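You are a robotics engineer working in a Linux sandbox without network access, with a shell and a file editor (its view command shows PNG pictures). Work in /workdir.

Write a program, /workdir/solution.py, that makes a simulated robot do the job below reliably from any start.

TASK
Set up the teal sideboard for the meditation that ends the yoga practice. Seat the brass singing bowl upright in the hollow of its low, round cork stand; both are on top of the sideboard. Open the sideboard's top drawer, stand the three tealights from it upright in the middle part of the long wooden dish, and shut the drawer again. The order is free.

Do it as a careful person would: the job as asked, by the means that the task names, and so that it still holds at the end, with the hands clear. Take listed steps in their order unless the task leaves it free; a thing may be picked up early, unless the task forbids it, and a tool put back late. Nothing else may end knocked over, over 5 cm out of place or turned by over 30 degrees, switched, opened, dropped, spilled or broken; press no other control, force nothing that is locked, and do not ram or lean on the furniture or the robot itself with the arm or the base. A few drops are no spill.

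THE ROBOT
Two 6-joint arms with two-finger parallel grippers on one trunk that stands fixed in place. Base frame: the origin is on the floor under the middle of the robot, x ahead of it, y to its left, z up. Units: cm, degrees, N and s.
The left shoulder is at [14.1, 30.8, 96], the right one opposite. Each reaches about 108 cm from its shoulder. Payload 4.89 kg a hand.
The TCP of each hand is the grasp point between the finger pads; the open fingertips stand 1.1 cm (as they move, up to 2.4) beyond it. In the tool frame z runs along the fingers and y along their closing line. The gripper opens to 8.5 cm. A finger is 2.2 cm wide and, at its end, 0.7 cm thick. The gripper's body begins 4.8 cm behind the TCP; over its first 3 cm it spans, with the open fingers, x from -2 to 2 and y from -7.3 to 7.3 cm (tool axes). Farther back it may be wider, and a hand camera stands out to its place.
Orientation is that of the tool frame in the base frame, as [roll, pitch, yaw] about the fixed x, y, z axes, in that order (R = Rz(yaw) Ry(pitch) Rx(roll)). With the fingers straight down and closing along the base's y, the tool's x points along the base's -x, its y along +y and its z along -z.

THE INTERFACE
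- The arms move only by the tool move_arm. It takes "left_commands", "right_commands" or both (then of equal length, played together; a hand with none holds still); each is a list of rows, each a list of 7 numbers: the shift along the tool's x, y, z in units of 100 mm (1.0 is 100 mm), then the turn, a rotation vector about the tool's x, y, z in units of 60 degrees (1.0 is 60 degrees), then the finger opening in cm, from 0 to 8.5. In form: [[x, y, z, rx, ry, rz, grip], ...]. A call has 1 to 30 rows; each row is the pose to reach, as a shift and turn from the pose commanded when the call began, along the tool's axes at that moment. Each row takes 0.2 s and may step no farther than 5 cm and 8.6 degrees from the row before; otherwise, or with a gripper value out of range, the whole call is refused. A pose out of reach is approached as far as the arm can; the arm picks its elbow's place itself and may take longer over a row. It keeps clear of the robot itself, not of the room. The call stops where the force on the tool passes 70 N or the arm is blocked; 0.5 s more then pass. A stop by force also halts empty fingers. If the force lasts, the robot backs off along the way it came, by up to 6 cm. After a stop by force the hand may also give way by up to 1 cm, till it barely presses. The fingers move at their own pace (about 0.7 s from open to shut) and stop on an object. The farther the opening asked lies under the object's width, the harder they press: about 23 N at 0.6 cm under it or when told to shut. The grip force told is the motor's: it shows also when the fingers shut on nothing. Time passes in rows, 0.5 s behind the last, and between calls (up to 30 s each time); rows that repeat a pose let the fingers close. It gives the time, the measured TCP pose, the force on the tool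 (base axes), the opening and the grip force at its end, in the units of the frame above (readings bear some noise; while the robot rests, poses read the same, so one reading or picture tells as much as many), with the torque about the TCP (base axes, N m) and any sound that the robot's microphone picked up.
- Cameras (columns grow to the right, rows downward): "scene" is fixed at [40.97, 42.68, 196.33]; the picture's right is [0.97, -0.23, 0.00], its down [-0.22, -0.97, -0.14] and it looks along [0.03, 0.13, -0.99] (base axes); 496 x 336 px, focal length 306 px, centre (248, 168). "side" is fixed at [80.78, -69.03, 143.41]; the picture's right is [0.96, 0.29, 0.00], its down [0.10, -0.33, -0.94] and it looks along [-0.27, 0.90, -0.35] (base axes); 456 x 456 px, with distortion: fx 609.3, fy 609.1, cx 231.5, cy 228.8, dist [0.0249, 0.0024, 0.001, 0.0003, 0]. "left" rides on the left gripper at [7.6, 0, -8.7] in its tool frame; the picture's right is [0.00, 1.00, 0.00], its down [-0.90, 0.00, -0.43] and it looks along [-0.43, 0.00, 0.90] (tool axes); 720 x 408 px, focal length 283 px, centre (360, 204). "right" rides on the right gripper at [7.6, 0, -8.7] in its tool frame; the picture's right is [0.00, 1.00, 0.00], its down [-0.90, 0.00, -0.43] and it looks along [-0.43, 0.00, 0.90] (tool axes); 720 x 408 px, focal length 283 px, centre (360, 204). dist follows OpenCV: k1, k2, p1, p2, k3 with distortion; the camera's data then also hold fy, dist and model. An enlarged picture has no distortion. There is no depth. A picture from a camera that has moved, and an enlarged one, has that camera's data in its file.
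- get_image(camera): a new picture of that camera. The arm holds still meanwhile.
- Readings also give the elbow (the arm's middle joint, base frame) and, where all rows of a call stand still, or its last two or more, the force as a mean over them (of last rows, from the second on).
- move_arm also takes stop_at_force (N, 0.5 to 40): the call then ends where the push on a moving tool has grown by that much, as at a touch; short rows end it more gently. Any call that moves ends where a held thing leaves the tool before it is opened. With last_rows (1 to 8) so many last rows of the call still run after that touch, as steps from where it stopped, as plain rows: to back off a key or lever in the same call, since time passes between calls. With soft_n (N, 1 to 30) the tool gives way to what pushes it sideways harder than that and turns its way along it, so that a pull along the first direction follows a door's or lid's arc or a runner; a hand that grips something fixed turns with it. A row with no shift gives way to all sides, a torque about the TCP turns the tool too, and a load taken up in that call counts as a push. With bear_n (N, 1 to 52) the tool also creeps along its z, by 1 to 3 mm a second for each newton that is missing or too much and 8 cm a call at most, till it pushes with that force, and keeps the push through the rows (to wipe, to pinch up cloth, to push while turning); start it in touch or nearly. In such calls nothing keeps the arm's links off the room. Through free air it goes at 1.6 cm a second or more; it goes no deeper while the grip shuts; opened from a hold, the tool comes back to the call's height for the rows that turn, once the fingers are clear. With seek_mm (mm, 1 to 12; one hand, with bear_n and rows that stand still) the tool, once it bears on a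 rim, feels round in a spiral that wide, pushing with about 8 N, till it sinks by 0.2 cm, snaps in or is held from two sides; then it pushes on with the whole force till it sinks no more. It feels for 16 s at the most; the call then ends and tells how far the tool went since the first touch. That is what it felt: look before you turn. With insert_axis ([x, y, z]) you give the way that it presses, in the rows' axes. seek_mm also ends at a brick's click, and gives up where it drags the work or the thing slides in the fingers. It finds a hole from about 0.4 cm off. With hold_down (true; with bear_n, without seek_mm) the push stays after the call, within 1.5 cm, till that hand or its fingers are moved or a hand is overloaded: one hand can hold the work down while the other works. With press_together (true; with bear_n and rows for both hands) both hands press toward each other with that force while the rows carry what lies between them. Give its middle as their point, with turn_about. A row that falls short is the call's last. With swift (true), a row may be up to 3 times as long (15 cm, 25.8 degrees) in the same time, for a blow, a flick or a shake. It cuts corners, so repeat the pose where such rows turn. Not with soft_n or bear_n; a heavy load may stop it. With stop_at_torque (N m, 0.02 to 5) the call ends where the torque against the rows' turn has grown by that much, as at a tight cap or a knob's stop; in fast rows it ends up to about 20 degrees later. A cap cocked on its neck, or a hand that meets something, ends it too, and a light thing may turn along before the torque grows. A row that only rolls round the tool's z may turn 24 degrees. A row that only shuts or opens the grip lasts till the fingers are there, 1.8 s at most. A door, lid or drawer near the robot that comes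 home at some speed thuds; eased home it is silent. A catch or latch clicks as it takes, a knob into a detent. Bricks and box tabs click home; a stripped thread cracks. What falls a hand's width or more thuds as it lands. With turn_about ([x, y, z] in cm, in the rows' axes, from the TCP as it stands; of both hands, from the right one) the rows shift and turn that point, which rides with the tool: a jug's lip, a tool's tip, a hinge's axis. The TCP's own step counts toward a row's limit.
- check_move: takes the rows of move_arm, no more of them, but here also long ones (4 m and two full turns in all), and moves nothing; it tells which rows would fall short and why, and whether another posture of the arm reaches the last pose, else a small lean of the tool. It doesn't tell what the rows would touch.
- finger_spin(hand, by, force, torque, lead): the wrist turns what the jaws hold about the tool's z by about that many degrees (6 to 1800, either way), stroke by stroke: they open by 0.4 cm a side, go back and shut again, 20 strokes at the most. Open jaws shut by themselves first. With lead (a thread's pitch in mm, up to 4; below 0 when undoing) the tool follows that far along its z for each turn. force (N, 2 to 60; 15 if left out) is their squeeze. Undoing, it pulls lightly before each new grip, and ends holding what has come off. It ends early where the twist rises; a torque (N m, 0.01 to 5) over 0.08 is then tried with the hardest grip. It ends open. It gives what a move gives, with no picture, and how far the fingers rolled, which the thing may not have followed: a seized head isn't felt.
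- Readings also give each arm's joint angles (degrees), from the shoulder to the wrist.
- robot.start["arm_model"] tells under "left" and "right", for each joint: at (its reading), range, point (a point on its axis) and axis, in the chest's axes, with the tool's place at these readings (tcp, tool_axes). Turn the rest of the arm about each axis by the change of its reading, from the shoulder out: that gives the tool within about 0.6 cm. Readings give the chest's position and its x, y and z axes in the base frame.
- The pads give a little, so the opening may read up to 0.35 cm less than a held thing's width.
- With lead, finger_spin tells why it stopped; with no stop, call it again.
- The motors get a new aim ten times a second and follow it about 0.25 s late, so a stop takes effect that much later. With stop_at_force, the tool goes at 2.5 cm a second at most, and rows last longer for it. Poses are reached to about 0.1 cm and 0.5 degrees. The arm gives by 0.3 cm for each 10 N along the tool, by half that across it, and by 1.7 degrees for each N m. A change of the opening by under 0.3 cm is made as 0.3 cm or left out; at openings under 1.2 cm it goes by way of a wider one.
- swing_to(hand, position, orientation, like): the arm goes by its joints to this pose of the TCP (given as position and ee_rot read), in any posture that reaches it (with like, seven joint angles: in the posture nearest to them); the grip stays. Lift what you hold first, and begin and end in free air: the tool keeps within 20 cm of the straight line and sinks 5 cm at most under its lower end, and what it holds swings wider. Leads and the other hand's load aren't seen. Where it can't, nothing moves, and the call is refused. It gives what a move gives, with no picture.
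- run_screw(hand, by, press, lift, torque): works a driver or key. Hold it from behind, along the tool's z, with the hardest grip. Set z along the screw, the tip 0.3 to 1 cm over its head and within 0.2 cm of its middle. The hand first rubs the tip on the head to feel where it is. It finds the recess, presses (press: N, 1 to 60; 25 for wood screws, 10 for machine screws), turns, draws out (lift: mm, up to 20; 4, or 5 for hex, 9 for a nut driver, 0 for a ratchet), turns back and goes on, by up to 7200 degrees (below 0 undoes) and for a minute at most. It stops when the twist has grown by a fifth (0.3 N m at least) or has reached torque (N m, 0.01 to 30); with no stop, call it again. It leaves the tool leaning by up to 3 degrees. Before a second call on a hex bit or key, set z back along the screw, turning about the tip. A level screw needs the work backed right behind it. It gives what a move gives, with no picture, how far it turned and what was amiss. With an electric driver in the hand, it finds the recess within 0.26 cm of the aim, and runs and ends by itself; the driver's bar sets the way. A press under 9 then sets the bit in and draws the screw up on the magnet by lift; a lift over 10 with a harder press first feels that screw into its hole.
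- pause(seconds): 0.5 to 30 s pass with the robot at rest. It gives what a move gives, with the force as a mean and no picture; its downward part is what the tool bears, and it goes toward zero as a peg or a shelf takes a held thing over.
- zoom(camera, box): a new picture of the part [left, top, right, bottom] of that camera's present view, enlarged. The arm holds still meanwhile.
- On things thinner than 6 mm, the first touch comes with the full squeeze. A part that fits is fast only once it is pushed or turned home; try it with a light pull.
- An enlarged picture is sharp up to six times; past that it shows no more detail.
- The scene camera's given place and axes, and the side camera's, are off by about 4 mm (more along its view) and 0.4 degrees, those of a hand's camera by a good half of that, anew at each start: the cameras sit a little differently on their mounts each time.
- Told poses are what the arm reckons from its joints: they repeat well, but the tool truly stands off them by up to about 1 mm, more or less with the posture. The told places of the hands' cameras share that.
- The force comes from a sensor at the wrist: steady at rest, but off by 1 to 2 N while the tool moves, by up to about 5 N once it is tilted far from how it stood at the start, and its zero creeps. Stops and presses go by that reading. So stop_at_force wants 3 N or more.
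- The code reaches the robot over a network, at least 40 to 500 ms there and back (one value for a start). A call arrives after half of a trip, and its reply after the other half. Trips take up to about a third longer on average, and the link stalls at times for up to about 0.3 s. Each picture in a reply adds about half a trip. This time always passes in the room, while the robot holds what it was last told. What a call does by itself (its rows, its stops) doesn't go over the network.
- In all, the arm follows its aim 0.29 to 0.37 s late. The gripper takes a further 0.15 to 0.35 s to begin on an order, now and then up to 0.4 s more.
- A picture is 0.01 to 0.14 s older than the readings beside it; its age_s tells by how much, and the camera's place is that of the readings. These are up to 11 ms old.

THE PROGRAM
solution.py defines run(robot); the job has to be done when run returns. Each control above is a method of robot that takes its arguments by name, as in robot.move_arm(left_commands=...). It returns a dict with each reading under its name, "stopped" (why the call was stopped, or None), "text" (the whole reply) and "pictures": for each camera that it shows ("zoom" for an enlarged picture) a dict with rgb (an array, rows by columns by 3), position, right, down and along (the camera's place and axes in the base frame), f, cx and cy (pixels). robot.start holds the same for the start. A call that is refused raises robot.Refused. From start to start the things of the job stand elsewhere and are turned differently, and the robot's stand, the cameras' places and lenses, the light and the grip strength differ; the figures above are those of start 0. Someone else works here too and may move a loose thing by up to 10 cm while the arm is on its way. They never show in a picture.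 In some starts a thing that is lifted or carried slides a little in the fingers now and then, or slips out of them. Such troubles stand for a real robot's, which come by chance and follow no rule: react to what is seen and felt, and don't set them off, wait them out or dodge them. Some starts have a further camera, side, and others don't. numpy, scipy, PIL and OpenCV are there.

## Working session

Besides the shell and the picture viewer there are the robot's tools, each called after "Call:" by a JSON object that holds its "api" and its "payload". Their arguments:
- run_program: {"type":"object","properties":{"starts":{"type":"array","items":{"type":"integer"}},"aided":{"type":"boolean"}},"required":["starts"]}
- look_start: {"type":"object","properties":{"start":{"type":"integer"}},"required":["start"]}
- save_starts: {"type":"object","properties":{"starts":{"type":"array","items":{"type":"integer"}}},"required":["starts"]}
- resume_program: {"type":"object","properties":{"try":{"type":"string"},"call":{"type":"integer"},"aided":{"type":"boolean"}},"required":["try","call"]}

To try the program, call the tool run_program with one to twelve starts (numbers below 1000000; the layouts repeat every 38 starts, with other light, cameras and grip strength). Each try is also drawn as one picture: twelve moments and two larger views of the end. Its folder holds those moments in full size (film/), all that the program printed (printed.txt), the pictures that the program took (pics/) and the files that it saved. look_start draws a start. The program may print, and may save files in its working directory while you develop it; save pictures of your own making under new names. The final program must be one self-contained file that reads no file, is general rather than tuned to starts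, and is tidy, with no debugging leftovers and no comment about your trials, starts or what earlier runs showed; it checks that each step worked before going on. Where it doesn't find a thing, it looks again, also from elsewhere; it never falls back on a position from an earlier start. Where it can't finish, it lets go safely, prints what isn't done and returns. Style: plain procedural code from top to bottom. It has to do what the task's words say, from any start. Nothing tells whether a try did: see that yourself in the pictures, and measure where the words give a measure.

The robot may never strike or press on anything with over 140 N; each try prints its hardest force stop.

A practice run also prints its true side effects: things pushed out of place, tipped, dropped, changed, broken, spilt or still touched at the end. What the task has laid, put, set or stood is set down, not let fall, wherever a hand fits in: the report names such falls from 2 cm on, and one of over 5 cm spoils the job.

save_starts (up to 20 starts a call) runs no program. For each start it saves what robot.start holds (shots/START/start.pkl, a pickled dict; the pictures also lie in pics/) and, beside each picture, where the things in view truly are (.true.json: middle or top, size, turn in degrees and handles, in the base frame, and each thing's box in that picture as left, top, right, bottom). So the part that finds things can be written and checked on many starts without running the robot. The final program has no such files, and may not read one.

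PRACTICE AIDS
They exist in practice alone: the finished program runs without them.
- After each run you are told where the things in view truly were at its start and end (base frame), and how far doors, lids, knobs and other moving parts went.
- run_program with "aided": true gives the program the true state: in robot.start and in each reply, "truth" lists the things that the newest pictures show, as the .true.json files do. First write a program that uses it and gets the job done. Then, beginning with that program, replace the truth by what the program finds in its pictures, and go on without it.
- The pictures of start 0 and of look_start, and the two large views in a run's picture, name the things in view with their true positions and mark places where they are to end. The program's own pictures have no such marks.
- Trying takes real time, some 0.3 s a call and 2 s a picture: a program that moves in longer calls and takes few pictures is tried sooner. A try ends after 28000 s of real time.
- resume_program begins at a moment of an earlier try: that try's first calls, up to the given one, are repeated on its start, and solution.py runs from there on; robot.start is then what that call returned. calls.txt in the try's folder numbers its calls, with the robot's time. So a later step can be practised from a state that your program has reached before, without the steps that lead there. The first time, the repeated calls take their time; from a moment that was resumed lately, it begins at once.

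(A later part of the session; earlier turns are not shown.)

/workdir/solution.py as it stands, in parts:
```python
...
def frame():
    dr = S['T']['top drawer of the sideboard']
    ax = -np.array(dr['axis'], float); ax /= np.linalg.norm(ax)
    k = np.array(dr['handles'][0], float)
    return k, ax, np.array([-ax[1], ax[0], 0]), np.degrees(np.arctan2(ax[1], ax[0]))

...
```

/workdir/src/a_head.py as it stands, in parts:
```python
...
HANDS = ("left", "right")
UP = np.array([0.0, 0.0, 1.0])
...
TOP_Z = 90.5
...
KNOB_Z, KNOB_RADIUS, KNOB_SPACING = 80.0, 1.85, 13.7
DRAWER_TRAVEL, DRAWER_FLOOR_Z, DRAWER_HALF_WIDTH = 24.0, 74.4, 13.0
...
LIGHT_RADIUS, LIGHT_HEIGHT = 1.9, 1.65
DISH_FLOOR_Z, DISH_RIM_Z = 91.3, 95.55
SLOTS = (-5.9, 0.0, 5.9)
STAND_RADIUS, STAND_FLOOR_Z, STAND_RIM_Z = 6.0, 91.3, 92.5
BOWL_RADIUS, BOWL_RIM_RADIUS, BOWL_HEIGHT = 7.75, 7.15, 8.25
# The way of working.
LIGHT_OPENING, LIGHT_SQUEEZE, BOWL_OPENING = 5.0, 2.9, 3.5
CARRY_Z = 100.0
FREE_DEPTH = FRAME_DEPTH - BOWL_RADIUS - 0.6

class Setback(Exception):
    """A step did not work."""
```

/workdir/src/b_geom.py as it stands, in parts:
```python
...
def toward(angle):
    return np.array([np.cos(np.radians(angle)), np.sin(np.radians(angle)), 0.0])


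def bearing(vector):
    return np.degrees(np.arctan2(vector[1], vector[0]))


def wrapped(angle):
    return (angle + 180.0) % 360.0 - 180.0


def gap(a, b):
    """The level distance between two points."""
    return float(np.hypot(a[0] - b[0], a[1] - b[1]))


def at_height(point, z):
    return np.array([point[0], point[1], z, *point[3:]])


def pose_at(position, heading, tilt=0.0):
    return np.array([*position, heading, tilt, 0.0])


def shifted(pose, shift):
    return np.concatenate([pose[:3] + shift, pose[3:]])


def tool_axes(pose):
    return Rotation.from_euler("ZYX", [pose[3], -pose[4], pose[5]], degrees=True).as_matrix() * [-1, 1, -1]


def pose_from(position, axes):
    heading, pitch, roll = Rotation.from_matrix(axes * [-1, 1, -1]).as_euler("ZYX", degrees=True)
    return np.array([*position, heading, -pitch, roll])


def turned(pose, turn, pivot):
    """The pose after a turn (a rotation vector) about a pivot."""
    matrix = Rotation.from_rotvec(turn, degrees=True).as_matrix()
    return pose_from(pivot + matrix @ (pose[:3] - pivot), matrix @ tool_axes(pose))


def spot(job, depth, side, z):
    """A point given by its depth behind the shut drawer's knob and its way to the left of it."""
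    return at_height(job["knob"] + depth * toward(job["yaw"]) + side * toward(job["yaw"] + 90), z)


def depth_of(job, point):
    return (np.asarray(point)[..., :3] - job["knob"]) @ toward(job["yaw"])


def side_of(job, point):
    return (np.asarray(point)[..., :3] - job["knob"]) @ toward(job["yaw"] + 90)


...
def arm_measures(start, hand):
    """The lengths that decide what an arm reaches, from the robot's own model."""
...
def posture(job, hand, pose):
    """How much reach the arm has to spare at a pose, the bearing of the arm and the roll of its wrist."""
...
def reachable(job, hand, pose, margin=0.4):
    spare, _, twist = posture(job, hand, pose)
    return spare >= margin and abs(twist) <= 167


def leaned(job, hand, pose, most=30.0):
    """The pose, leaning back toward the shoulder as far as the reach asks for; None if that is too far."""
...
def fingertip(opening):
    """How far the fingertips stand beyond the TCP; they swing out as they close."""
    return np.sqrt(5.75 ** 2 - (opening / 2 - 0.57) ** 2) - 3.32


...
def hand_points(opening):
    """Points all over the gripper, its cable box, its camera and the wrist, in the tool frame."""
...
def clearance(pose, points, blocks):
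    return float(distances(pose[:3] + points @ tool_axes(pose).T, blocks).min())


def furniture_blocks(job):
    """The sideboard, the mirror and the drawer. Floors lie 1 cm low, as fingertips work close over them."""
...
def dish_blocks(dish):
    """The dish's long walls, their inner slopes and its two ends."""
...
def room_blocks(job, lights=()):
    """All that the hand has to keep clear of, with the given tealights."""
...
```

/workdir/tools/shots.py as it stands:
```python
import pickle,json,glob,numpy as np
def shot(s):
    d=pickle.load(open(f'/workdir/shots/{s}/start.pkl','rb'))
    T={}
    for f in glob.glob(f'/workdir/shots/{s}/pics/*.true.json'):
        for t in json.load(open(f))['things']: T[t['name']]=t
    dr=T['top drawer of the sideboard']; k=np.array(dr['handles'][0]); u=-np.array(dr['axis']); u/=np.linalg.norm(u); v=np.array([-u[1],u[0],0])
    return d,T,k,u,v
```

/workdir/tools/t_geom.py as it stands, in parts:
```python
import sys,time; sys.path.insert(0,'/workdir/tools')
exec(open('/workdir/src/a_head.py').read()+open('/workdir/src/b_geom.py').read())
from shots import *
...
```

```bash
cd /workdir; ls -t view | head -40; ls runs/00*/pics | head -120; cat shots/1/pics/*scene.true.json | head -80
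```

```text
m.png
m2.png
runs/003_start1/pics:
000_left.json
000_left.png
000_right.json
000_right.png
000_scene.json
000_scene.png
000_side.json
000_side.png
002_left.json
002_left.png
003_zoom.json
003_zoom.png
006_left.json
006_left.png
010_left.json
010_left.png
014_right.json
014_right.png
016_right.json
016_right.png
018_right.json
018_right.png
021_right.json
021_right.png
024_right.json
024_right.png
032_right.json
032_right.png
033_scene.json
033_scene.png

runs/004_start1/pics:
000_left.json
000_left.png
000_right.json
000_right.png
000_scene.json
000_scene.png
000_side.json
000_side.png
013_left.json
013_left.png
015_left.json
015_left.png
017_left.json
017_left.png

runs/005_start1/pics:
000_left.json
000_left.png
000_right.json
000_right.png
000_scene.json
000_scene.png
000_side.json
000_side.png
015_left.json
015_left.png
017_left.json
017_left.png
020_left.json
020_left.png
029_left.json
029_left.png
036_left.json
036_left.png
039_left.json
039_left.png
041_left.json
041_left.png
044_left.json
044_left.png
045_side.json
045_side.png
048_left.json
048_left.png
051_scene.json
051_scene.png
056_left.json
056_left.png
058_left.json
058_left.png
060_left.json
060_left.png
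063_left.json
063_left.png
064_side.json
064_side.png
067_left.json
067_left.png
070_scene.json
070_scene.png
076_left.json
076_left.png
079_left.json
079_left.png
081_left.json
081_left.png
084_left.json
084_left.png
085_side.json
085_side.png
087_left.json
087_left.png
091_scene.json
091_scene.png

runs/006_start1/pics:
000_left.json
000_left.png
000_right.json
000_right.png
000_scene.json
000_scene.png
000_side.json
000_side.png
004_right.json
004_right.png
006_right.json
{"time_s": 0.0, "things": [{"name": "singing bowl", "centre": [79.0, 26.0, 94.7], "size": [15.6, 15.2, 8.4], "yaw": -90.0, "tilt": 0, "foot_top_z": [90.5, 98.9], "box": [200, 67, 250, 117]}, {"name": "bowl ring", "top": [88.8, 8.2, 91.3], "size": [5.9, 5.9], "yaw": 111.0}, {"name": "top drawer of the sideboard", "centre": [73.1, -15.0, 78.3], "handles": [[59.2, -15.0, 80.0]], "moves": "slides", "axis": [-1.0, 0.0, 0.0], "now": 0.0, "shut_open": [0.0, 24.0], "box": [296, 205, 306, 212]}, {"name": "long dish", "top": [73.2, -4.5, 91.3], "size": [17.4, 4.4], "yaw": -90.0}, {"name": "lace runner", "centre": [64.8, -17.3, 90.5], "corners": [[68.4, -71.5, 90.6], [68.8, 36.5, 90.6], [60.4, 36.9, 90.6], [59.9, -71.0, 90.6]], "top_z": 90.6, "own_corners": [[60.4, 36.9, 90.6], [59.9, -71.0, 90.6], [68.4, -71.5, 90.6], [68.8, 36.5, 90.6]], "lies_open": 1.0, "box": [171, 110, 477, 294]}, {"name": "long wooden dish", "centre": [73.2, -4.5, 93.0], "size": [36.3, 9.1, 5.1], "yaw": -90.0, "tilt": 0, "foot_top_z": [90.5, 95.6], "box": [249, 123, 353, 187]}]}
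```

View /workdir/start0/pics/000_scene.png

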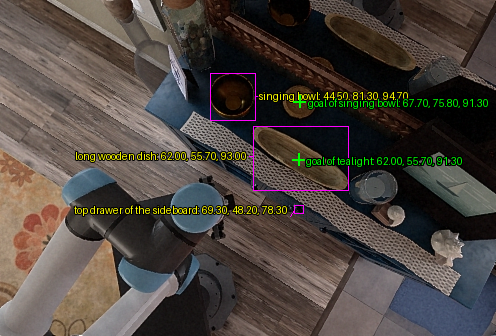

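```bash
cd /workdir; cat > src/d_motion.py <<'EOF'

# ---------------------------------------------------------------- moving

def where(job, hand):
    axes = Rotation.from_euler("xyz", job["now"][hand + "_ee_rot"], degrees=True).as_matrix()
    return pose_from(job["now"][hand + "_position"], axes)


def unwound(job, hand, pose):
    """The same pose, with its heading counted the way the wrist turns to it."""
    _, plane, twist = posture(job, hand, pose)
    return pose + [0, 0, 0, 360 * round((plane + twist - pose[3]) / 360), 0, 0]


def row_to(start, pose, opening):
    axes = tool_axes(start)
    turn = Rotation.from_matrix(axes.T @ tool_axes(pose)).as_rotvec(degrees=True)
    return [float(value) for value in (*(axes.T @ (pose[:3] - start[:3]) / 10), *(turn / 60), opening)]


def send(robot, job, hand, rows, **options):
    """Plays rows on one arm; False where the call was stopped."""
    job["now"] = robot.move_arm(**{hand + "_commands": rows}, **options)
    job["opening"][hand] = rows[-1][6]
    return not job["now"]["stopped"]


def move(robot, job, hand, goal, opening=None, pace=4.0, **options):
    """Goes straight to a pose, easing in and out, at most a pace a row. False where a touch ended it."""
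    opening = job["opening"][hand] if opening is None else opening
    start, goal = unwound(job, hand, where(job, hand)), unwound(job, hand, goal)
    way = goal - start
    length = max(np.linalg.norm(way[:3]) / pace, (np.abs(way[3]) + np.abs(way[4:]).sum() / 2) / 7, np.abs(way[4:]).sum() / 7)
    if length > 23:
        return all(move(robot, job, hand, pose, opening, pace, **options) for pose in (start + way / 2, goal))
    count = int(np.ceil(length)) + (1 if "stop_at_force" in options else 3)
    ramp = 1 if "stop_at_force" in options else 4
    speeds = np.minimum(np.minimum(np.arange(count, 0, -1), np.arange(1, count + 1)), ramp)
    rows = [row_to(start, start + share * way, opening) for share in np.cumsum(speeds) / speeds.sum()]
    if not send(robot, job, hand, rows, **options):
        if "stop_at_force" not in options:
            raise Setback(f"the {hand} arm was stopped: {job['now']['stopped']}")
        return False
    if "soft_n" not in options and np.linalg.norm(where(job, hand)[:3] - goal[:3]) > 1.0:
        raise Setback(f"the {hand} arm does not reach")
    return True


def grip(robot, job, hand, opening):
    """Opens or shuts the fingers and gives the width at which they came to rest."""
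    send(robot, job, hand, [[0.0] * 6 + [opening]] * 2)
    return job["now"][hand + "_width"]


def within_reach(job, hand, pose):
    reached = leaned(job, hand, pose)
    if reached is None:
        raise Setback(f"the place is too far for the {hand} arm")
    return reached


def rise(robot, job, hand, height):
    pose = where(job, hand)
    if pose[2] < height - 0.5:
        move(robot, job, hand, within_reach(job, hand, at_height(pose, height)), pace=2.5)


def travel(robot, job, hand, goal, opening=None, height=CROSSING_Z):
    """Rises, crosses and comes down to a pose. Wide turns are made in front of the sideboard."""
    rise(robot, job, hand, height)
    start, over = where(job, hand), within_reach(job, hand, at_height(goal, max(goal[2], height)))
    turn = np.abs(unwound(job, hand, over) - unwound(job, hand, start))[3:].max()
    if turn > 40:
        if depth_of(job, start) > 0:
            move(robot, job, hand, shifted(start, -(depth_of(job, start) + 4) * toward(job["yaw"])))
        if depth_of(job, over) > 0:
            move(robot, job, hand, shifted(over, -(depth_of(job, over) + 4) * toward(job["yaw"])), opening)
    move(robot, job, hand, over, opening)
    if goal[2] < height:
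        move(robot, job, hand, goal, pace=2.5)


def rest_pose(job, hand):
    """Where an arm waits: high up on its own side, clear of the sideboard and of the other arm."""
    pose = pose_at([49.0, 67.0 if hand == "left" else -67.0, 125.0], 0)
    return shifted(pose, -max(depth_of(job, pose) + 10, 0) * toward(job["yaw"]))


def rest(robot, job, hand):
    pose, goal = where(job, hand), rest_pose(job, hand)
    if np.linalg.norm(pose[:3] - goal[:3]) > 3:
        rise(robot, job, hand, CROSSING_Z)
        if depth_of(job, pose) > 0:
            move(robot, job, hand, shifted(at_height(where(job, hand), max(pose[2], 112)), -(depth_of(job, pose) + 4) * toward(job["yaw"])))
        move(robot, job, hand, goal)


def work_with(robot, job, hand):
    """Makes room for one hand by sending the other to rest."""
    rest(robot, job, "left" if hand == "right" else "right")
    job["hand"] = hand
    return hand


def nearest_hand(job, *points):
    return min(HANDS, key=lambda hand: sum(gap(job["arms"][hand]["base"], point) for point in points))


def set_down(robot, job, hand, lowest):
    """Lowers what the hand holds until it touches; False where nothing was felt down to a height."""
    return not move(robot, job, hand, at_height(where(job, hand), lowest), pace=0.15, stop_at_force=3.5)
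EOF
cat > src/e_task.py <<'EOF'

# ---------------------------------------------------------------- the drawer

def drawer_hand(job):
    """The hand that can draw the knob all the way without folding its arm against the trunk."""
    wrist = spot(job, -DRAWER_TRAVEL - 15, 0, 0)
    return min(HANDS, key=lambda hand: abs(gap(job["arms"][hand]["base"], wrist) - 50))


def knob_pose(job, opened, back=0.0):
    pose = pose_at(spot(job, -opened - 0.5, 0, job["knob"][2]), job["yaw"], 35)
    return shifted(pose, -back * tool_axes(pose)[:, 2])


def locate_knob(robot, job):
    hand = work_with(robot, job, drawer_hand(job))
    for side in (0, 15, -15):
        travel(robot, job, hand, pose_at(spot(job, -20, side, CROSSING_Z), job["yaw"], 35), 8.5)
        knob = find_knob(look(robot, job, hand, "knob far"), job)
        if knob is not None:
            job["knob"] = knob
            travel(robot, job, hand, knob_pose(job, 0, 8), KNOB_OPENING)
            knob = fit_knob(look(robot, job, hand, "knob near"), job, knob)
        if knob is not None:
            job["knob"] = knob
            return
    raise Setback("the top drawer's knob is not to be seen")


def slide_drawer(robot, job, opened):
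    """Takes the knob and eases the drawer out or home until it meets its stop."""
    hand = work_with(robot, job, drawer_hand(job))
    before = knob_pose(job, job["opened"], 8)
    if np.linalg.norm(where(job, hand)[:3] - before[:3]) > 3:
        travel(robot, job, hand, before, KNOB_OPENING)
    move(robot, job, hand, knob_pose(job, job["opened"], 4), KNOB_OPENING)
    move(robot, job, hand, knob_pose(job, job["opened"]), pace=0.4, stop_at_force=6)
    if abs(grip(robot, job, hand, 0.0) - 2 * KNOB_RADIUS) < 0.5:
        begin, way = where(job, hand), opened - job["opened"]
        pull = -np.sign(way) * toward(job["yaw"])
        if move(robot, job, hand, shifted(begin, max(abs(way) - 1.5, 0) * pull), pace=1.1, stop_at_force=20, soft_n=4):
            move(robot, job, hand, shifted(where(job, hand), 3 * pull), pace=0.2, stop_at_force=8)
        job["opened"] += depth_of(job, begin) - depth_of(job, where(job, hand))
    grip(robot, job, hand, KNOB_OPENING)
    move(robot, job, hand, knob_pose(job, job["opened"], 8), pace=2)
    seen = fit_knob(look(robot, job, hand, "knob after"), job, spot(job, -job["opened"], 0, job["knob"][2]))
    if seen is not None and abs(depth_of(job, seen) + job["opened"]) > 0.8:
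        job["opened"] = -depth_of(job, seen)
    if abs(job["opened"] - opened) > 1.0:
        raise Setback(f"the drawer stands {job['opened']:.1f} cm open")
    job["opened"] = opened


def open_drawer(robot, job):
    slide_drawer(robot, job, DRAWER_TRAVEL)


def shut_drawer(robot, job):
    slide_drawer(robot, job, 0.0)


# ---------------------------------------------------------------- the tealights

def light_pose(light, heading, tilt):
    """The grasp of a tealight, given by the middle of its top, with the fingertips just off the ground."""
    along = tool_axes(pose_at(light, heading, tilt))[:, 2]
    tip_height = 0.25 + 1.1 * abs(np.sin(np.radians(tilt)))
    tip = light + (1.1 - LIGHT_HEIGHT) * UP + along * (1.1 - tip_height) / -along[2]
    return pose_at(tip - fingertip(2 * LIGHT_RADIUS) * along, heading, tilt)


def slot_point(dish, along):
    return at_height(dish[:3] + along * toward(dish[3]), DISH_FLOOR_Z + LIGHT_HEIGHT)


def in_dish(dish, light):
    """A tealight's place along and across the dish."""
    return (light - dish[:3]) @ toward(dish[3]), (light - dish[:3]) @ toward(dish[3] + 90)


def dish_heading(job, hand, along, tilt):
    """The heading at which the fingers close along the dish and reach a slot; None if there is none."""
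    poses = [light_pose(slot_point(job["dish"], along), job["dish"][3] + turn, tilt) for turn in (90, -90)]
    poses = [pose for pose in poses if reachable(job, hand, pose, 1.0) and reachable(job, hand, shifted(pose, 6 * UP))]
    return min(poses, key=lambda pose: abs(posture(job, hand, pose)[2]))[3] if poses else None


def best_grasp(job, hand, light, others, tilts):
    """The roomiest grasp of a tealight with one of the given tilts, and how much room it leaves."""
    points, blocks = hand_points(LIGHT_OPENING), room_blocks(job, others)
    best = (-np.inf, -np.inf, None)
    for heading, tilt in product(np.arange(0, 360, 10) + job["yaw"], tilts):
        pose = light_pose(light, heading, tilt)
        if reachable(job, hand, pose, 1.0):
            room = clearance(pose, points, blocks)
            score = min(room, 1.0) - abs(tilt) / 200 - abs(posture(job, hand, pose)[2]) / 2000
            if score > best[0]:
                best = (score, room, pose)
    return best[1:]


def take_light(robot, job, hand, light, pose):
    """Picks a tealight up and gives the middle of its top in the tool frame."""
    travel(robot, job, hand, shifted(pose, 10 * UP), LIGHT_OPENING, CARRY_Z)
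    move(robot, job, hand, shifted(pose, 3.5 * UP), pace=0.6, stop_at_force=5)
    seen = fit_light(look(robot, job, hand, "light hover"), light)
    if seen is None or gap(seen, light) > 1.0:
        raise Setback("the tealight is not where it was")
    pose = light_pose(seen, pose[3], pose[4])
    move(robot, job, hand, shifted(pose, 2.5 * UP))
    if not move(robot, job, hand, pose, pace=0.25, stop_at_force=4) and where(job, hand)[2] > pose[2] + 0.5:
        raise Setback("the hand met something on its way to the tealight")
    again = fit_light(look(robot, job, hand, "light low"), seen)
    if again is None or gap(again, seen) > 0.5:
        raise Setback("the tealight is not between the fingers")
    if grip(robot, job, hand, LIGHT_SQUEEZE) < LIGHT_HELD:
        raise Setback("the fingers missed the tealight")
    job["held"] = "light"
    return tool_axes(pose).T @ (seen - pose[:3])


def release_light(robot, job, hand, pose):
    """Sets the held tealight down from just over a pose and draws the fingers off it."""
    if not move(robot, job, hand, shifted(pose, 1.0 * UP), pace=0.4, stop_at_force=4) or not set_down(robot, job, hand, pose[2] - 0.8):
        print("release: odd", where(job, hand) - pose, job["now"]["stopped"])
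    grip(robot, job, hand, LIGHT_OPENING - 0.3)
    job["held"] = None
    move(robot, job, hand, shifted(where(job, hand), 5 * UP), pace=1.5)


def free_place(job, others):
    """The roomiest place in the middle of the drawer."""
    places = [spot(job, depth - job["opened"], side, DRAWER_FLOOR_Z + LIGHT_HEIGHT) for depth in (13, 15, 17) for side in (-5, -2.5, 0, 2.5, 5)]
    return max(places, key=lambda place: min([gap(place, other) for other in others] + [8]) - abs(side_of(job, place)) / 20)


def carry_one_light(robot, job, hand, lights, along):
    tilts = [tilt for tilt in (-15, -10, -5, 0, 5, 10, 15) if dish_heading(job, hand, along, tilt) is not None]
    if not tilts:
        raise Setback("the dish is out of reach")
    options = [(*best_grasp(job, hand, light, [other for other in lights if other is not light], tilts), light) for light in lights]
    room, pose, light = max(options, key=lambda option: option[0])
    others = [other for other in lights if other is not light]
    print("light", np.round([depth_of(job, light) + job["opened"], side_of(job, light)], 1), "room", round(room, 2), np.round(pose, 1))
    if room < 0.5:
        room, pose = best_grasp(job, hand, light, others, range(-50, 21, 5))
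        print("  corner: room", round(room, 2), np.round(pose, 1))
        take_light(robot, job, hand, light, pose)
        goal = light_pose(free_place(job, others), pose[3], pose[4])
        move(robot, job, hand, shifted(pose, 3 * UP), pace=1)
        move(robot, job, hand, shifted(goal, 3 * UP), pace=0.6, stop_at_force=5)
        release_light(robot, job, hand, goal)
        return False
    offset = take_light(robot, job, hand, light, pose)
    heading = dish_heading(job, hand, along, pose[4])
    goal = light_pose(slot_point(job["dish"], along), heading, pose[4])
    travel(robot, job, hand, at_height(goal, CARRY_Z), height=CARRY_Z)
    for height in (5.0, 2.0):
        picture = look(robot, job, hand, "dish held")
        job["dish"] = fit_dish(picture, job["dish"])
        offset = held_light(picture, where(job, hand), offset)
        goal = pose_at(slot_point(job["dish"], along), dish_heading(job, hand, along, pose[4]), pose[4])
        goal = shifted(goal, -tool_axes(goal) @ offset)
        move(robot, job, hand, shifted(goal, height * UP), pace=1.5)
    release_light(robot, job, hand, goal)
    rise(robot, job, hand, CROSSING_Z)
    look(robot, job, hand, "dish after")
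    return True


def stand_lights(robot, job):
    hand = work_with(robot, job, nearest_hand(job, spot(job, -12, 0, 0), job["dish"]))
    for _ in range(8):
        if not job["slots"]:
            return
        travel(robot, job, hand, pose_at(spot(job, -12, 0, CARRY_Z), job["yaw"], -25), 8.5, CARRY_Z)
        lights = find_lights(look(robot, job, hand, "drawer"), job, DRAWER_FLOOR_Z)
        if not lights:
            raise Setback("no tealight is to be seen")
        if carry_one_light(robot, job, hand, lights, job["slots"][0]):
            job["slots"].pop(0)


# ---------------------------------------------------------------- the bowl

def rim_pose(bowl, heading, tilt):
    """The grasp of the bowl's wall, given the middle of its rim."""
    axes = tool_axes(pose_at(bowl, heading, tilt))
    return pose_at(bowl + 7.5 * axes[:, 1] - 1.7 * UP - 0.53 * axes[:, 2], heading, tilt)


def hook_pose(point, heading, tilt):
    """The pose that has the lowest edge of the shut fingertips at a point."""
    axes = tool_axes(pose_at(point, heading, tilt))
    return pose_at(point - axes @ [1.1 * np.sign(tilt), 0, fingertip(0.0)], heading, tilt)


def far_stance(job, hand, poses_at):
    """A heading and tilt that lean the hand away from the mirror and reach all of a step's poses."""
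    outward = bearing(job["stand"] - job["arms"][hand]["base"])
    stances = sorted(product(range(-45, 46, 5), range(-20, -46, -5)), key=lambda s: abs(s[0]) / 2 + abs(s[1] + 30))
    points, blocks = hand_points(BOWL_OPENING), furniture_blocks(job) + dish_blocks(job["dish"])
    for turn, tilt in stances:
        heading = job["yaw"] + 150 + turn
        poses = poses_at(heading, tilt)
        if all(reachable(job, hand, pose, 1.0) and clearance(pose, points, blocks) > 1.0 for pose in poses):
            return heading, tilt
    raise Setback("the place is out of reach")


def view_over(job, hand, point, heading, tilt, height):
    """A pose with the camera over a point, or as near to that as the mirror and the reach allow."""
    pose = pose_at(at_height(point, height), heading, tilt)
    pose = shifted(pose, 8 * toward(heading))
    return within_reach(job, hand, pose)


def draw_stand_forward(robot, job):
    """The mirror's frame hangs too low for the seated bowl, so a stand close under it is drawn out."""
    hand = work_with(robot, job, nearest_hand(job, job["bowl"], job["stand"]))
    out = -toward(job["yaw"])
    heading, tilt = far_stance(job, hand, lambda h, t: [hook_pose(at_height(job["stand"] + 2 * out, z), h, t) for z in (STAND_FLOOR_Z + 0.3, 100)])
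    for _ in range(4):
        travel(robot, job, hand, view_over(job, hand, job["stand"], heading, tilt, CROSSING_Z), 8.5)
        job["stand"] = fit_stand(look(robot, job, hand, "stand"), job["stand"])
        way = depth_of(job, job["stand"]) - FREE_DEPTH
        print("stand way", round(way, 2), heading, tilt)
        if way < 0.35:
            return
        hook = hook_pose(at_height(job["stand"] + 2 * out, STAND_FLOOR_Z + 0.3), heading, tilt)
        travel(robot, job, hand, shifted(hook, 4 * UP), 0.0)
        if not move(robot, job, hand, hook, pace=0.3, stop_at_force=4):
            raise Setback("the fingers did not find the stand's hollow")
        move(robot, job, hand, shifted(hook, (way + 1.9) * out), pace=0.4, stop_at_force=8)
        move(robot, job, hand, shifted(where(job, hand), -0.7 * out + 0.3 * UP))
        job["stand"] = job["stand"] + way * out
    raise Setback("the stand stays under the mirror's frame")


def seat_bowl(robot, job):
    hand = work_with(robot, job, nearest_hand(job, job["bowl"], job["stand"]))
    seat = at_height(job["stand"], STAND_FLOOR_Z + BOWL_HEIGHT)
    heading, tilt = far_stance(job, hand, lambda h, t: [rim_pose(rim + lift * UP, h, t) for rim in (job["bowl"], seat) for lift in (0, 6)])
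    print("bowl stance", heading, tilt)
    travel(robot, job, hand, shifted(rim_pose(job["bowl"], heading, tilt), 9 * UP), BOWL_OPENING)
    for height in (4.5, 0.0):
        job["bowl"], _ = fit_bowl(look(robot, job, hand, "bowl above"), job["bowl"])
        pose = rim_pose(job["bowl"], heading, tilt)
        move(robot, job, hand, at_height(pose, where(job, hand)[2]))
        if not move(robot, job, hand, shifted(pose, height * UP), pace=0.4, stop_at_force=4):
            raise Setback("the hand met something on its way to the bowl")
    seen, _ = fit_bowl(look(robot, job, hand, "bowl low"), job["bowl"])
    if gap(seen, job["bowl"]) > 0.8:
        job["bowl"] = seen
        raise Setback("the bowl is not where it was")
    if grip(robot, job, hand, 0.0) < BOWL_HELD:
        raise Setback("the fingers missed the bowl")
    job["held"] = "bowl"
    way = depth_of(job, job["bowl"]) - (FREE_DEPTH - 1.5)
    if way > 0:
        move(robot, job, hand, shifted(pose, 0.3 * UP))
        move(robot, job, hand, shifted(pose, 0.3 * UP - way * toward(job["yaw"])), pace=0.6)
    move(robot, job, hand, at_height(where(job, hand), pose[2] + 6.5), pace=1.2)
    rim = where(job, hand)[:3] + job["bowl"] - pose[:3]
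    picture = look(robot, job, hand, "bowl held")
    rim, normal = fit_bowl(picture, rim)
    job["stand"] = fit_stand(picture, job["stand"])
    seat = at_height(job["stand"], STAND_FLOOR_Z + BOWL_HEIGHT)
    goal = shifted(turned(where(job, hand), np.degrees(np.cross(normal, UP)), rim), seat - rim)
    print("bowl normal", np.round(normal, 3))
    move(robot, job, hand, shifted(goal, 5.7 * UP), pace=1.5)
    look(robot, job, hand, "bowl over")
    move(robot, job, hand, shifted(goal, 1.6 * UP), pace=0.5, stop_at_force=4)
    set_down(robot, job, hand, goal[2] - 1.2)
    print("bowl touch", np.round(where(job, hand) - goal, 2))
    grip(robot, job, hand, BOWL_OPENING)
    job["held"] = None
    rise(robot, job, hand, pose[2] + 9)
    job["bowl"], normal = fit_bowl(look(robot, job, hand, "bowl after"), seat)
    print("seated", np.round(job["bowl"] - seat, 2), np.round(normal, 3))


# ---------------------------------------------------------------- the whole job

def let_go(robot, job):
    """Sets down what the working hand holds, opens it and lifts it clear."""
    hand = job["hand"]
    if job["held"]:
        if job["now"][hand + "_width"] > (LIGHT_HELD if job["held"] == "light" else BOWL_HELD):
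            set_down(robot, job, hand, DRAWER_FLOOR_Z)
        look(robot, job, hand, "lost")
    if job["opening"][hand] < 3:
        grip(robot, job, hand, BOWL_OPENING if job["held"] == "bowl" else LIGHT_OPENING)
    job["held"] = None
    rise(robot, job, hand, CROSSING_Z)


def attempt(robot, job, step, tries):
    for _ in range(tries):
        try:
            step(robot, job)
            return True
        except (Setback, robot.Refused) as trouble:
            print(f"Setback: {trouble}.")
            let_go(robot, job)
    return False


def run(robot):
    job = {"now": robot.start, "arms": {hand: arm_measures(robot.start, hand) for hand in HANDS},
           "opening": dict.fromkeys(HANDS, 8.5), "hand": "left", "held": None, "opened": 0.0, "slots": [SLOTS[0], SLOTS[2], SLOTS[1]]}
    survey(robot, job)
    attempt(robot, job, locate_knob, 2)
    if attempt(robot, job, open_drawer, 2):
        attempt(robot, job, stand_lights, 4)
    attempt(robot, job, shut_drawer, 2)
    attempt(robot, job, draw_stand_forward, 2)
    attempt(robot, job, seat_bowl, 3)
    for hand in HANDS:
        rest(robot, job, hand)
    look(robot, job, "scene", "end")
EOF
cat > src/x_truth.py <<'EOF'

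# ================= development stubs (truth)
import pickle
LOG = []
def look(robot, job, camera, tag=""):
    reply = robot.get_image(camera=camera)
    picture = reply["pictures"][camera]
    picture["truth"] = reply.get("truth", [])
    LOG.append(dict(tag=tag, camera=camera, truth=picture["truth"], t=reply.get("t"), now={k: v for k, v in job["now"].items() if k not in ("pictures", "truth", "arm_model")},
                    job={k: v for k, v in job.items() if k != "now"}))
    LOG[-1]["job"] = pickle.loads(pickle.dumps(LOG[-1]["job"]))
    pickle.dump(LOG, open("log.pkl", "wb"))
    return picture
def named(picture, name): return [t for t in picture["truth"] if t["name"] == name]
def survey(robot, job):
    T = {t["name"]: t for t in robot.start["truth"]}
    d = T["top drawer of the sideboard"]
    job["knob"] = np.array(d["handles"][0]); job["yaw"] = bearing(-np.array(d["axis"]))
    job["dish"] = np.array([*T["long dish"]["top"][:2], DISH_RIM_Z, T["long dish"]["yaw"]])
    job["stand"] = at_height(T["bowl ring"]["top"], STAND_RIM_Z)
    job["bowl"] = at_height(T["singing bowl"]["centre"], TOP_Z + BOWL_HEIGHT)
def find_knob(picture, job): return job["knob"]
def fit_knob(picture, job, guess):
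    t = named(picture, "top drawer of the sideboard")
    return np.array(t[0]["handles"][0]) if t else None
def all_lights(picture): return [np.array(t["centre"]) + LIGHT_HEIGHT / 2 * UP for t in named(picture, "tealight")]
def find_lights(picture, job, floor): return [at_height(p, floor + LIGHT_HEIGHT) for p in all_lights(picture) if abs(p[2] - floor - LIGHT_HEIGHT) < 1.2]
def fit_light(picture, guess):
    L = all_lights(picture)
    return at_height(min(L, key=lambda p: np.linalg.norm(p - guess)), guess[2]) if L else None
def held_light(picture, pose, guess):
    L = all_lights(picture)
    if not L: return guess
    o = tool_axes(pose).T @ (min(L, key=lambda p: np.linalg.norm(p - pose[:3])) - pose[:3])
    if np.linalg.norm(o - guess) > 0.2: print("  slid", np.round(o - guess, 2))
    return o
def fit_dish(picture, guess):
    t = named(picture, "long dish")
    return np.array([*t[0]["top"][:2], DISH_RIM_Z, guess[3] + wrapped(2 * (t[0]["yaw"] - guess[3])) / 2]) if t else guess
def fit_stand(picture, guess):
    t = named(picture, "bowl ring")
    return at_height(t[0]["top"], STAND_RIM_Z) if t else guess
def fit_bowl(picture, guess):
    t = named(picture, "singing bowl")
    return (np.array(t[0]["centre"]) + 4.05 * UP, UP) if t else (guess, UP)
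EOF
python3 - <<'EOF'
import re
s=open('/workdir/src/a_head.py').read()
s=s.replace("""LIGHT_OPENING, LIGHT_SQUEEZE, BOWL_OPENING = 5.0, 2.9, 3.5
CARRY_Z = 100.0
""","""KNOB_OPENING = 6.0
LIGHT_OPENING, LIGHT_SQUEEZE, LIGHT_HELD = 5.0, 2.9, 3.3
BOWL_OPENING, BOWL_HELD = 3.5, 0.12
CARRY_Z, CROSSING_Z = 100.0, 104.0
""").replace("SLOTS = (-5.9, 0.0, 5.9)","SLOTS = (-6.0, 0.0, 6.0)")
open('/workdir/src/a_head.py','w').write(s)
EOF
cat src/a_head.py src/b_geom.py src/d_motion.py src/e_task.py src/x_truth.py > solution.py; python3 -c "import solution"; python3 -c "
import sys; sys.path.insert(0,'tools')
from shots import *
for s in range(38):
    d,T,k,u,v=shot(s)
    print(s, [n for n in ('top drawer of the sideboard','long dish','bowl ring','singing bowl') if n not in T], 'side' in d['pictures'], end='; ')
"
```

```text
0 [] True; 1 [] True; 2 [] True; 3 [] True; 4 [] True; 5 [] True; 6 [] True; 7 [] True; 8 [] True; 9 [] True; 10 [] True; 11 [] True; 12 [] True; 13 [] True; 14 [] True; 15 [] True; 16 [] True; 17 [] True; 18 [] True; 19 [] True; 20 [] True; 21 [] True; 22 [] True; 23 [] True; 24 [] True; 25 [] True; 26 [] True; 27 [] True; 28 [] True; 29 [] True; 30 [] True; 31 [] True; 32 [] True; 33 [] True; 34 [] True; 35 [] True; 36 [] True; 37 [] True; 
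```

Call:
{"api": "run_program", "payload": {"starts": [1,0], "aided": true}}

```text
start 1: the program crashed; ended at 363 s after 150 calls; force stops 1, the hardest at 70 N; side effects: none; picture: runs/010_start1/film.png
truly, at the start (base frame, cm): singing bowl middle [79.0, 26.0, 94.7], turned -90.0 degrees; bowl ring top [88.8, 8.2, 91.3], turned 111.0 degrees; top drawer of the sideboard middle [73.1, -15.0, 78.3], slid to 0.0 (shut 0.0, open 24.0); long dish top [73.2, -4.5, 91.3], turned -90.0 degrees; lace runner middle [64.8, -17.3, 90.5], its own corners [[60.4, 36.9, 90.6], [59.9, -71.0, 90.6], [68.4, -71.5, 90.6], [68.8, 36.5, 90.6]], 100% lying open; long wooden dish middle [73.2, -4.5, 93.0], turned -90.0 degrees
truly, at the end (base frame, cm): singing bowl middle [87.6, 7.7, 96.7], turned -79.0 degrees; top drawer of the sideboard middle [73.1, -15.0, 78.3], slid to -0.0 (shut 0.0, open 24.0); tealight middle [73.1, -10.5, 92.1], turned 31.0 degrees; long dish top [73.2, -4.5, 91.3], turned -90.0 degrees; tealight middle [73.1, 1.5, 92.1], turned -4.0 degrees; tealight middle [73.2, -4.5, 92.1], turned 14.0 degrees; cork bowl stand middle [89.1, 9.5, 91.5], turned 107.0 degrees; long wooden dish middle [73.2, -4.5, 93.0], turned -90.0 degrees; lace runner middle [64.8, -17.3, 90.5], its own corners [[60.4, 36.9, 90.6], [59.9, -71.0, 90.6], [68.4, -71.5, 90.6], [68.8, 36.5, 90.6]], 100% lying open; candle glass middle [76.2, -29.2, 98.0], turned -90.0 degrees; pale blue candle middle [76.2, -29.2, 96.6], turned -90.0 degrees; white conch shell middle [72.7, -60.3, 96.8], turned -145.0 degrees; teapot lid middle [84.0, 19.6, 64.9], turned -90.0 degrees; tall glass jar middle [87.5, 46.0, 107.7], turned -90.0 degrees; ink flower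 tile middle [76.6, 44.5, 98.7], turned -122.0 degrees; second drawer of the sideboard middle [73.1, -15.0, 64.6], slid to 0.0 (shut 0.0, open 24.0)
truly, parts that move: top drawer of the sideboard slides from 0 (shut) to 240 (open) mm: 0 at the start, 0 to 240 on the way, -0 at the end; second drawer of the sideboard slides from 0 (shut) to 240 (open) mm: 0 at the start, 0 to 0 on the way, 0 at the end; middle drawer of the sideboard slides from 0 (shut) to 240 (open) mm: 0 at the start, 0 to 0 on the way, 0 at the end; left glass door of the sideboard turns from 0 (shut) to 105 (open) degrees: 0 at the start, 0 to 0 on the way, 0 at the end; right glass door of the sideboard turns from 0 (shut) to 105 (open) degrees: 0 at the start, 0 to 0 on the way, 0 at the end
light [8.9 1.5] room 1.22 [ 44.4 -13.5  77.1 180.   10.    0. ]
light [11.4 10. ] room 0.7 [ 46.7  -5.4  77.1 110.   15.    0. ]
light [ 8.9 -9.6] room -0.47 [ 44.1 -24.6  76.9  40.    0.    0. ]
  corner: room 0.66 [ 45.  -23.6  77.1  50.  -40.    0. ]
light [12.6 -0.3] room 1.34 [ 47.8 -15.3  76.9  60.    0.    0. ]
stand way 1.65 150.0 -30
Setback: the fingers did not find the stand's hollow.
stand way 2.15 150.0 -30
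Setback: the fingers did not find the stand's hollow.
bowl stance 145.0 -30
bowl normal [0. 0. 1.]
bowl touch [-1.   -0.47  4.68  3.7   0.3  -0.6 ]
Setback: the place is too far for the left arm.
Traceback (most recent call last):
  File "solution.py", line 638, in attempt
    step(robot, job)
    ~~~~^^^^^^^^^^^^
  File "solution.py", line 615, in seat_bowl
    rise(robot, job, hand, pose[2] + 9)
    ~~~~^^^^^^^^^^^^^^^^^^^^^^^^^^^^^^^
  File "solution.py", line 291, in rise
    move(robot, job, hand, within_reach(job, hand, at_height(pose, height)), pace=2.5)
                           ~~~~~~~~~~~~^^^^^^^^^^^^^^^^^^^^^^^^^^^^^^^^^^^^
  File "solution.py", line 284, in within_reach
    raise Setback(f"the place is too far for the {hand} arm")
<run_path>.Setback: the place is too far for the left arm

During handling of the above exception, another exception occurred:

Traceback (most recent call last):
  File "solution.py", line 655, in run
    attempt(robot, job, seat_bowl, 3)
    ~~~~~~~^^^^^^^^^^^^^^^^^^^^^^^^^^
  File "solution.py", line 642, in attempt
    let_go(robot, job)
    ~~~~~~^^^^^^^^^^^^
  File "solution.py", line 632, in let_go
    rise(robot, job, hand, CROSSING_Z)
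    ~~~~^^^^^^^^^^^^^^^^^^^^^^^^^^^^^^
  File "solution.py", line 291, in rise
    move(robot, job, hand, within_reach(job, hand, at_height(pose, height)), pace=2.5)
                           ~~~~~~~~~~~~^^^^^^^^^^^^^^^^^^^^^^^^^^^^^^^^^^^^
  File "solution.py", line 284, in within_reach
    raise Setback(f"the place is too far for the {hand} arm")
<run_path>.Setback: the place is too far for the left arm

start 0: the program ran to its end; ended at 335 s after 145 calls; force stops 0; side effects: none; picture: runs/010_start0/film.png
truly, at the start (base frame, cm): singing bowl middle [44.5, 81.3, 94.7], turned -45.0 degrees; bowl ring top [67.7, 75.8, 91.3], turned 18.0 degrees; top drawer of the sideboard middle [69.3, 48.2, 78.3], slid to 0.0 (shut 0.0, open 24.0); long dish top [62.0, 55.7, 91.3], turned -45.0 degrees; long wooden dish middle [62.0, 55.7, 93.0], turned -45.0 degrees
truly, at the end (base frame, cm): singing bowl middle [69.7, 67.9, 95.5], turned -51.0 degrees; bowl ring top [67.4, 76.9, 91.3], turned 18.0 degrees; top drawer of the sideboard middle [69.3, 48.2, 78.3], slid to 0.0 (shut 0.0, open 24.0); tealight middle [66.1, 51.1, 92.1], turned -72.0 degrees; long dish top [61.7, 55.1, 91.3], turned -43.0 degrees; tealight middle [57.5, 59.5, 92.1], turned 58.0 degrees; long wooden dish middle [61.7, 55.1, 93.0], turned -43.0 degrees
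truly, parts that move: top drawer of the sideboard slides from 0 (shut) to 240 (open) mm: 0 at the start, 0 to 240 on the way, 0 at the end; second drawer of the sideboard slides from 0 (shut) to 240 (open) mm: 0 at the start, 0 to 0 on the way, 0 at the end; middle drawer of the sideboard slides from 0 (shut) to 240 (open) mm: 0 at the start, 0 to 0 on the way, 0 at the end; left glass door of the sideboard turns from 0 (shut) to 105 (open) degrees: 0 at the start, 0 to 0 on the way, 0 at the end
light [ 7.6 -1. ] room 0.85 [ 48.9  26.3  77.1 225.   15.    0. ]
light [11.3  9.5] room 0.64 [ 44.2  35.9  77.1 335.  -15.    0. ]
light [  7. -10.] room -0.46 [54.5 19.2 76.9 45.   0.   0. ]
  corner: room -0.46 [54.5 19.2 76.9 45.   0.   0. ]
Setback: the tealight is not where it was.
light [  7. -10.] room -0.46 [54.5 19.2 76.9 45.   0.   0. ]
  corner: room -0.46 [54.5 19.2 76.9 45.   0.   0. ]
Setback: the tealight is not where it was.
light [  7. -10.] room -0.46 [54.5 19.2 76.9 45.   0.   0. ]
  corner: room -0.46 [54.5 19.2 76.9 45.   0.   0. ]
Setback: the tealight is not where it was.
light [  7. -10.] room -0.46 [54.5 19.2 76.9 45.   0.   0. ]
  corner: room -0.46 [54.5 19.2 76.9 45.   0.   0. ]
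Setback: the tealight is not where it was.
stand way 4.36 195.0 -30
Setback: the fingers did not find the stand's hollow.
stand way 4.72 195.0 -30
Setback: the fingers did not find the stand's hollow.
bowl stance 195.0 -30
bowl normal [0. 0. 1.]
bowl touch [-0.43 -0.41  5.16  3.3   1.    0.3 ]
seated [-0.4 -4.8  2. ] [0. 0. 1.]
```

View /workdir/runs/010_start1/film.png

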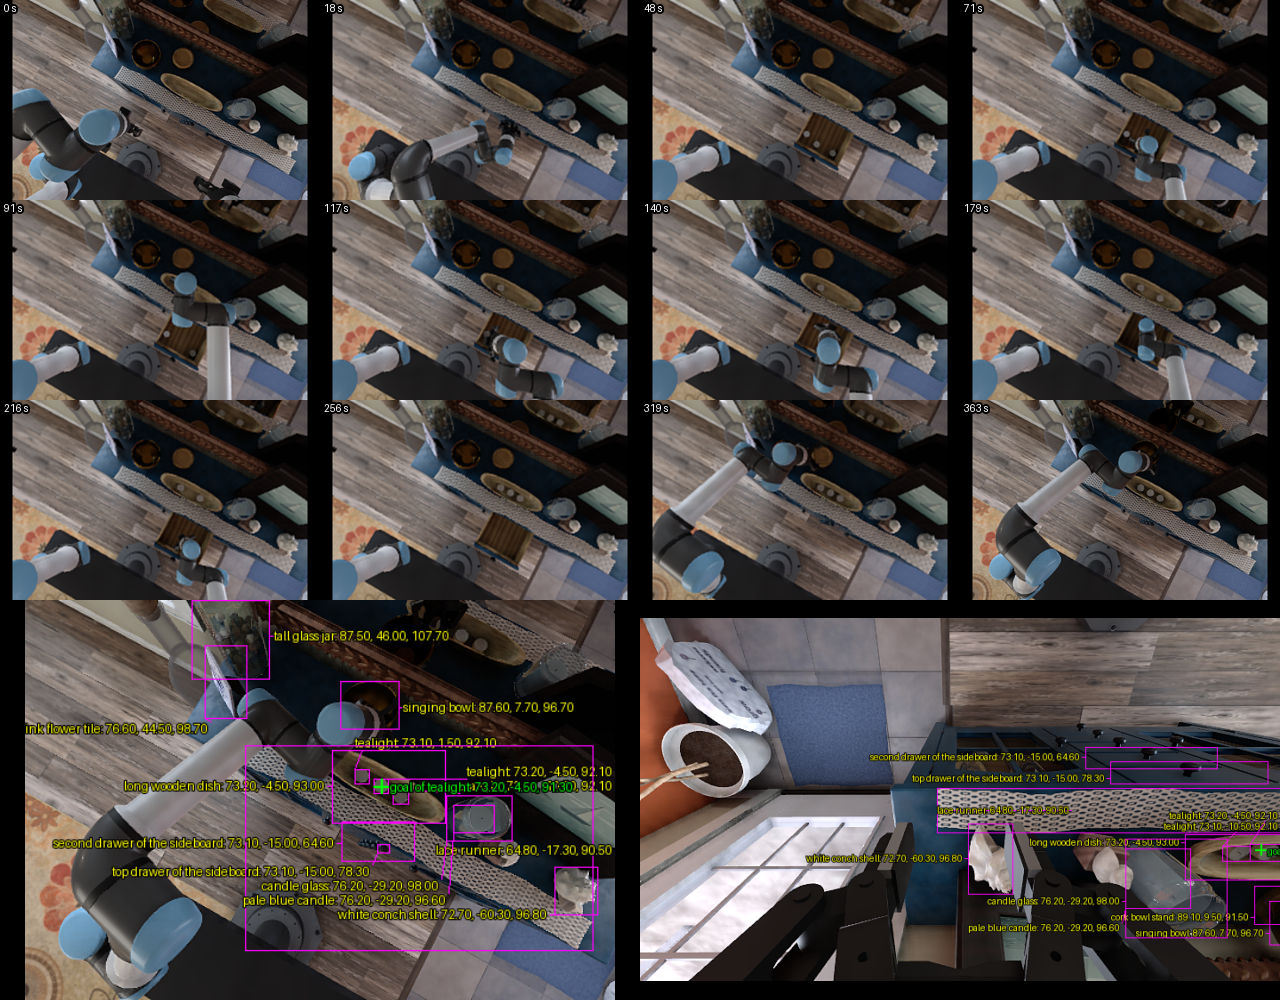

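```bash
cd /workdir; ls runs/010_start1 runs/010_start1/pics | tr '\n' ' '; sed -n '113,150p' runs/010_start1/calls.txt | cut -c1-220
```

```text
runs/010_start1: calls.txt film film.png log.pkl pics printed.txt solution.py  runs/010_start1/pics: 000_left.json 000_left.png 000_right.json 000_right.png 000_scene.json 000_scene.png 000_side.json 000_side.png 004_left.json 004_left.png 008_left.json 008_left.png 019_left.json 019_left.png 025_right.json 025_right.png 032_right.json 032_right.png 036_right.json 036_right.png 045_right.json 045_right.png 047_right.json 047_right.png 056_right.json 056_right.png 059_right.json 059_right.png 065_right.json 065_right.png 068_right.json 068_right.png 075_right.json 075_right.png 077_right.json 077_right.png 086_right.json 086_right.png 089_right.json 089_right.png 094_right.json 094_right.png 098_right.json 098_right.png 110_right.json 110_right.png 115_right.json 115_right.png 118_right.json 118_right.png 124_right.json 124_right.png 126_right.json 126_right.png 134_right.json 134_right.png 149_left.json 149_left.png 155_left.json 155_left.png 163_left.json 163_left.png 170_left.json 170_left.png 174_left.json 174_left.png 177_left.json 177_left.png 180_left.json 180_left.png 183_left.json 183_left.png 113 282.1 s move_arm
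114 284.9 s move_arm
115 286.8 s move_arm
116 289.1 s move_arm
117 289.5 s get_image
118 292.8 s move_arm
119 297.1 s move_arm
120 301.2 s move_arm
121 304.2 s move_arm
122 304.5 s get_image
123 306.6 s move_arm
124 308.8 s move_arm
125 312.6 s move_arm
126 314.7 s move_arm
127 317.0 s move_arm
128 318.9 s move_arm
129 319.2 s get_image
130 321.3 s move_arm
131 323.4 s move_arm
132 327.1 s move_arm
133 329.4 s move_arm
134 331.8 s move_arm
135 334.3 s move_arm
136 334.6 s get_image
137 336.5 s move_arm
138 340.0 s move_arm
139 340.3 s get_image
140 342.2 s move_arm
141 345.7 s move_arm
142 346.0 s get_image
143 348.3 s move_arm
144 351.0 s move_arm
145 351.3 s get_image
146 355.8 s move_arm
147 356.1 s get_image
148 357.8 s move_arm
149 359.9 s move_arm
150 362.9 s move_arm
```

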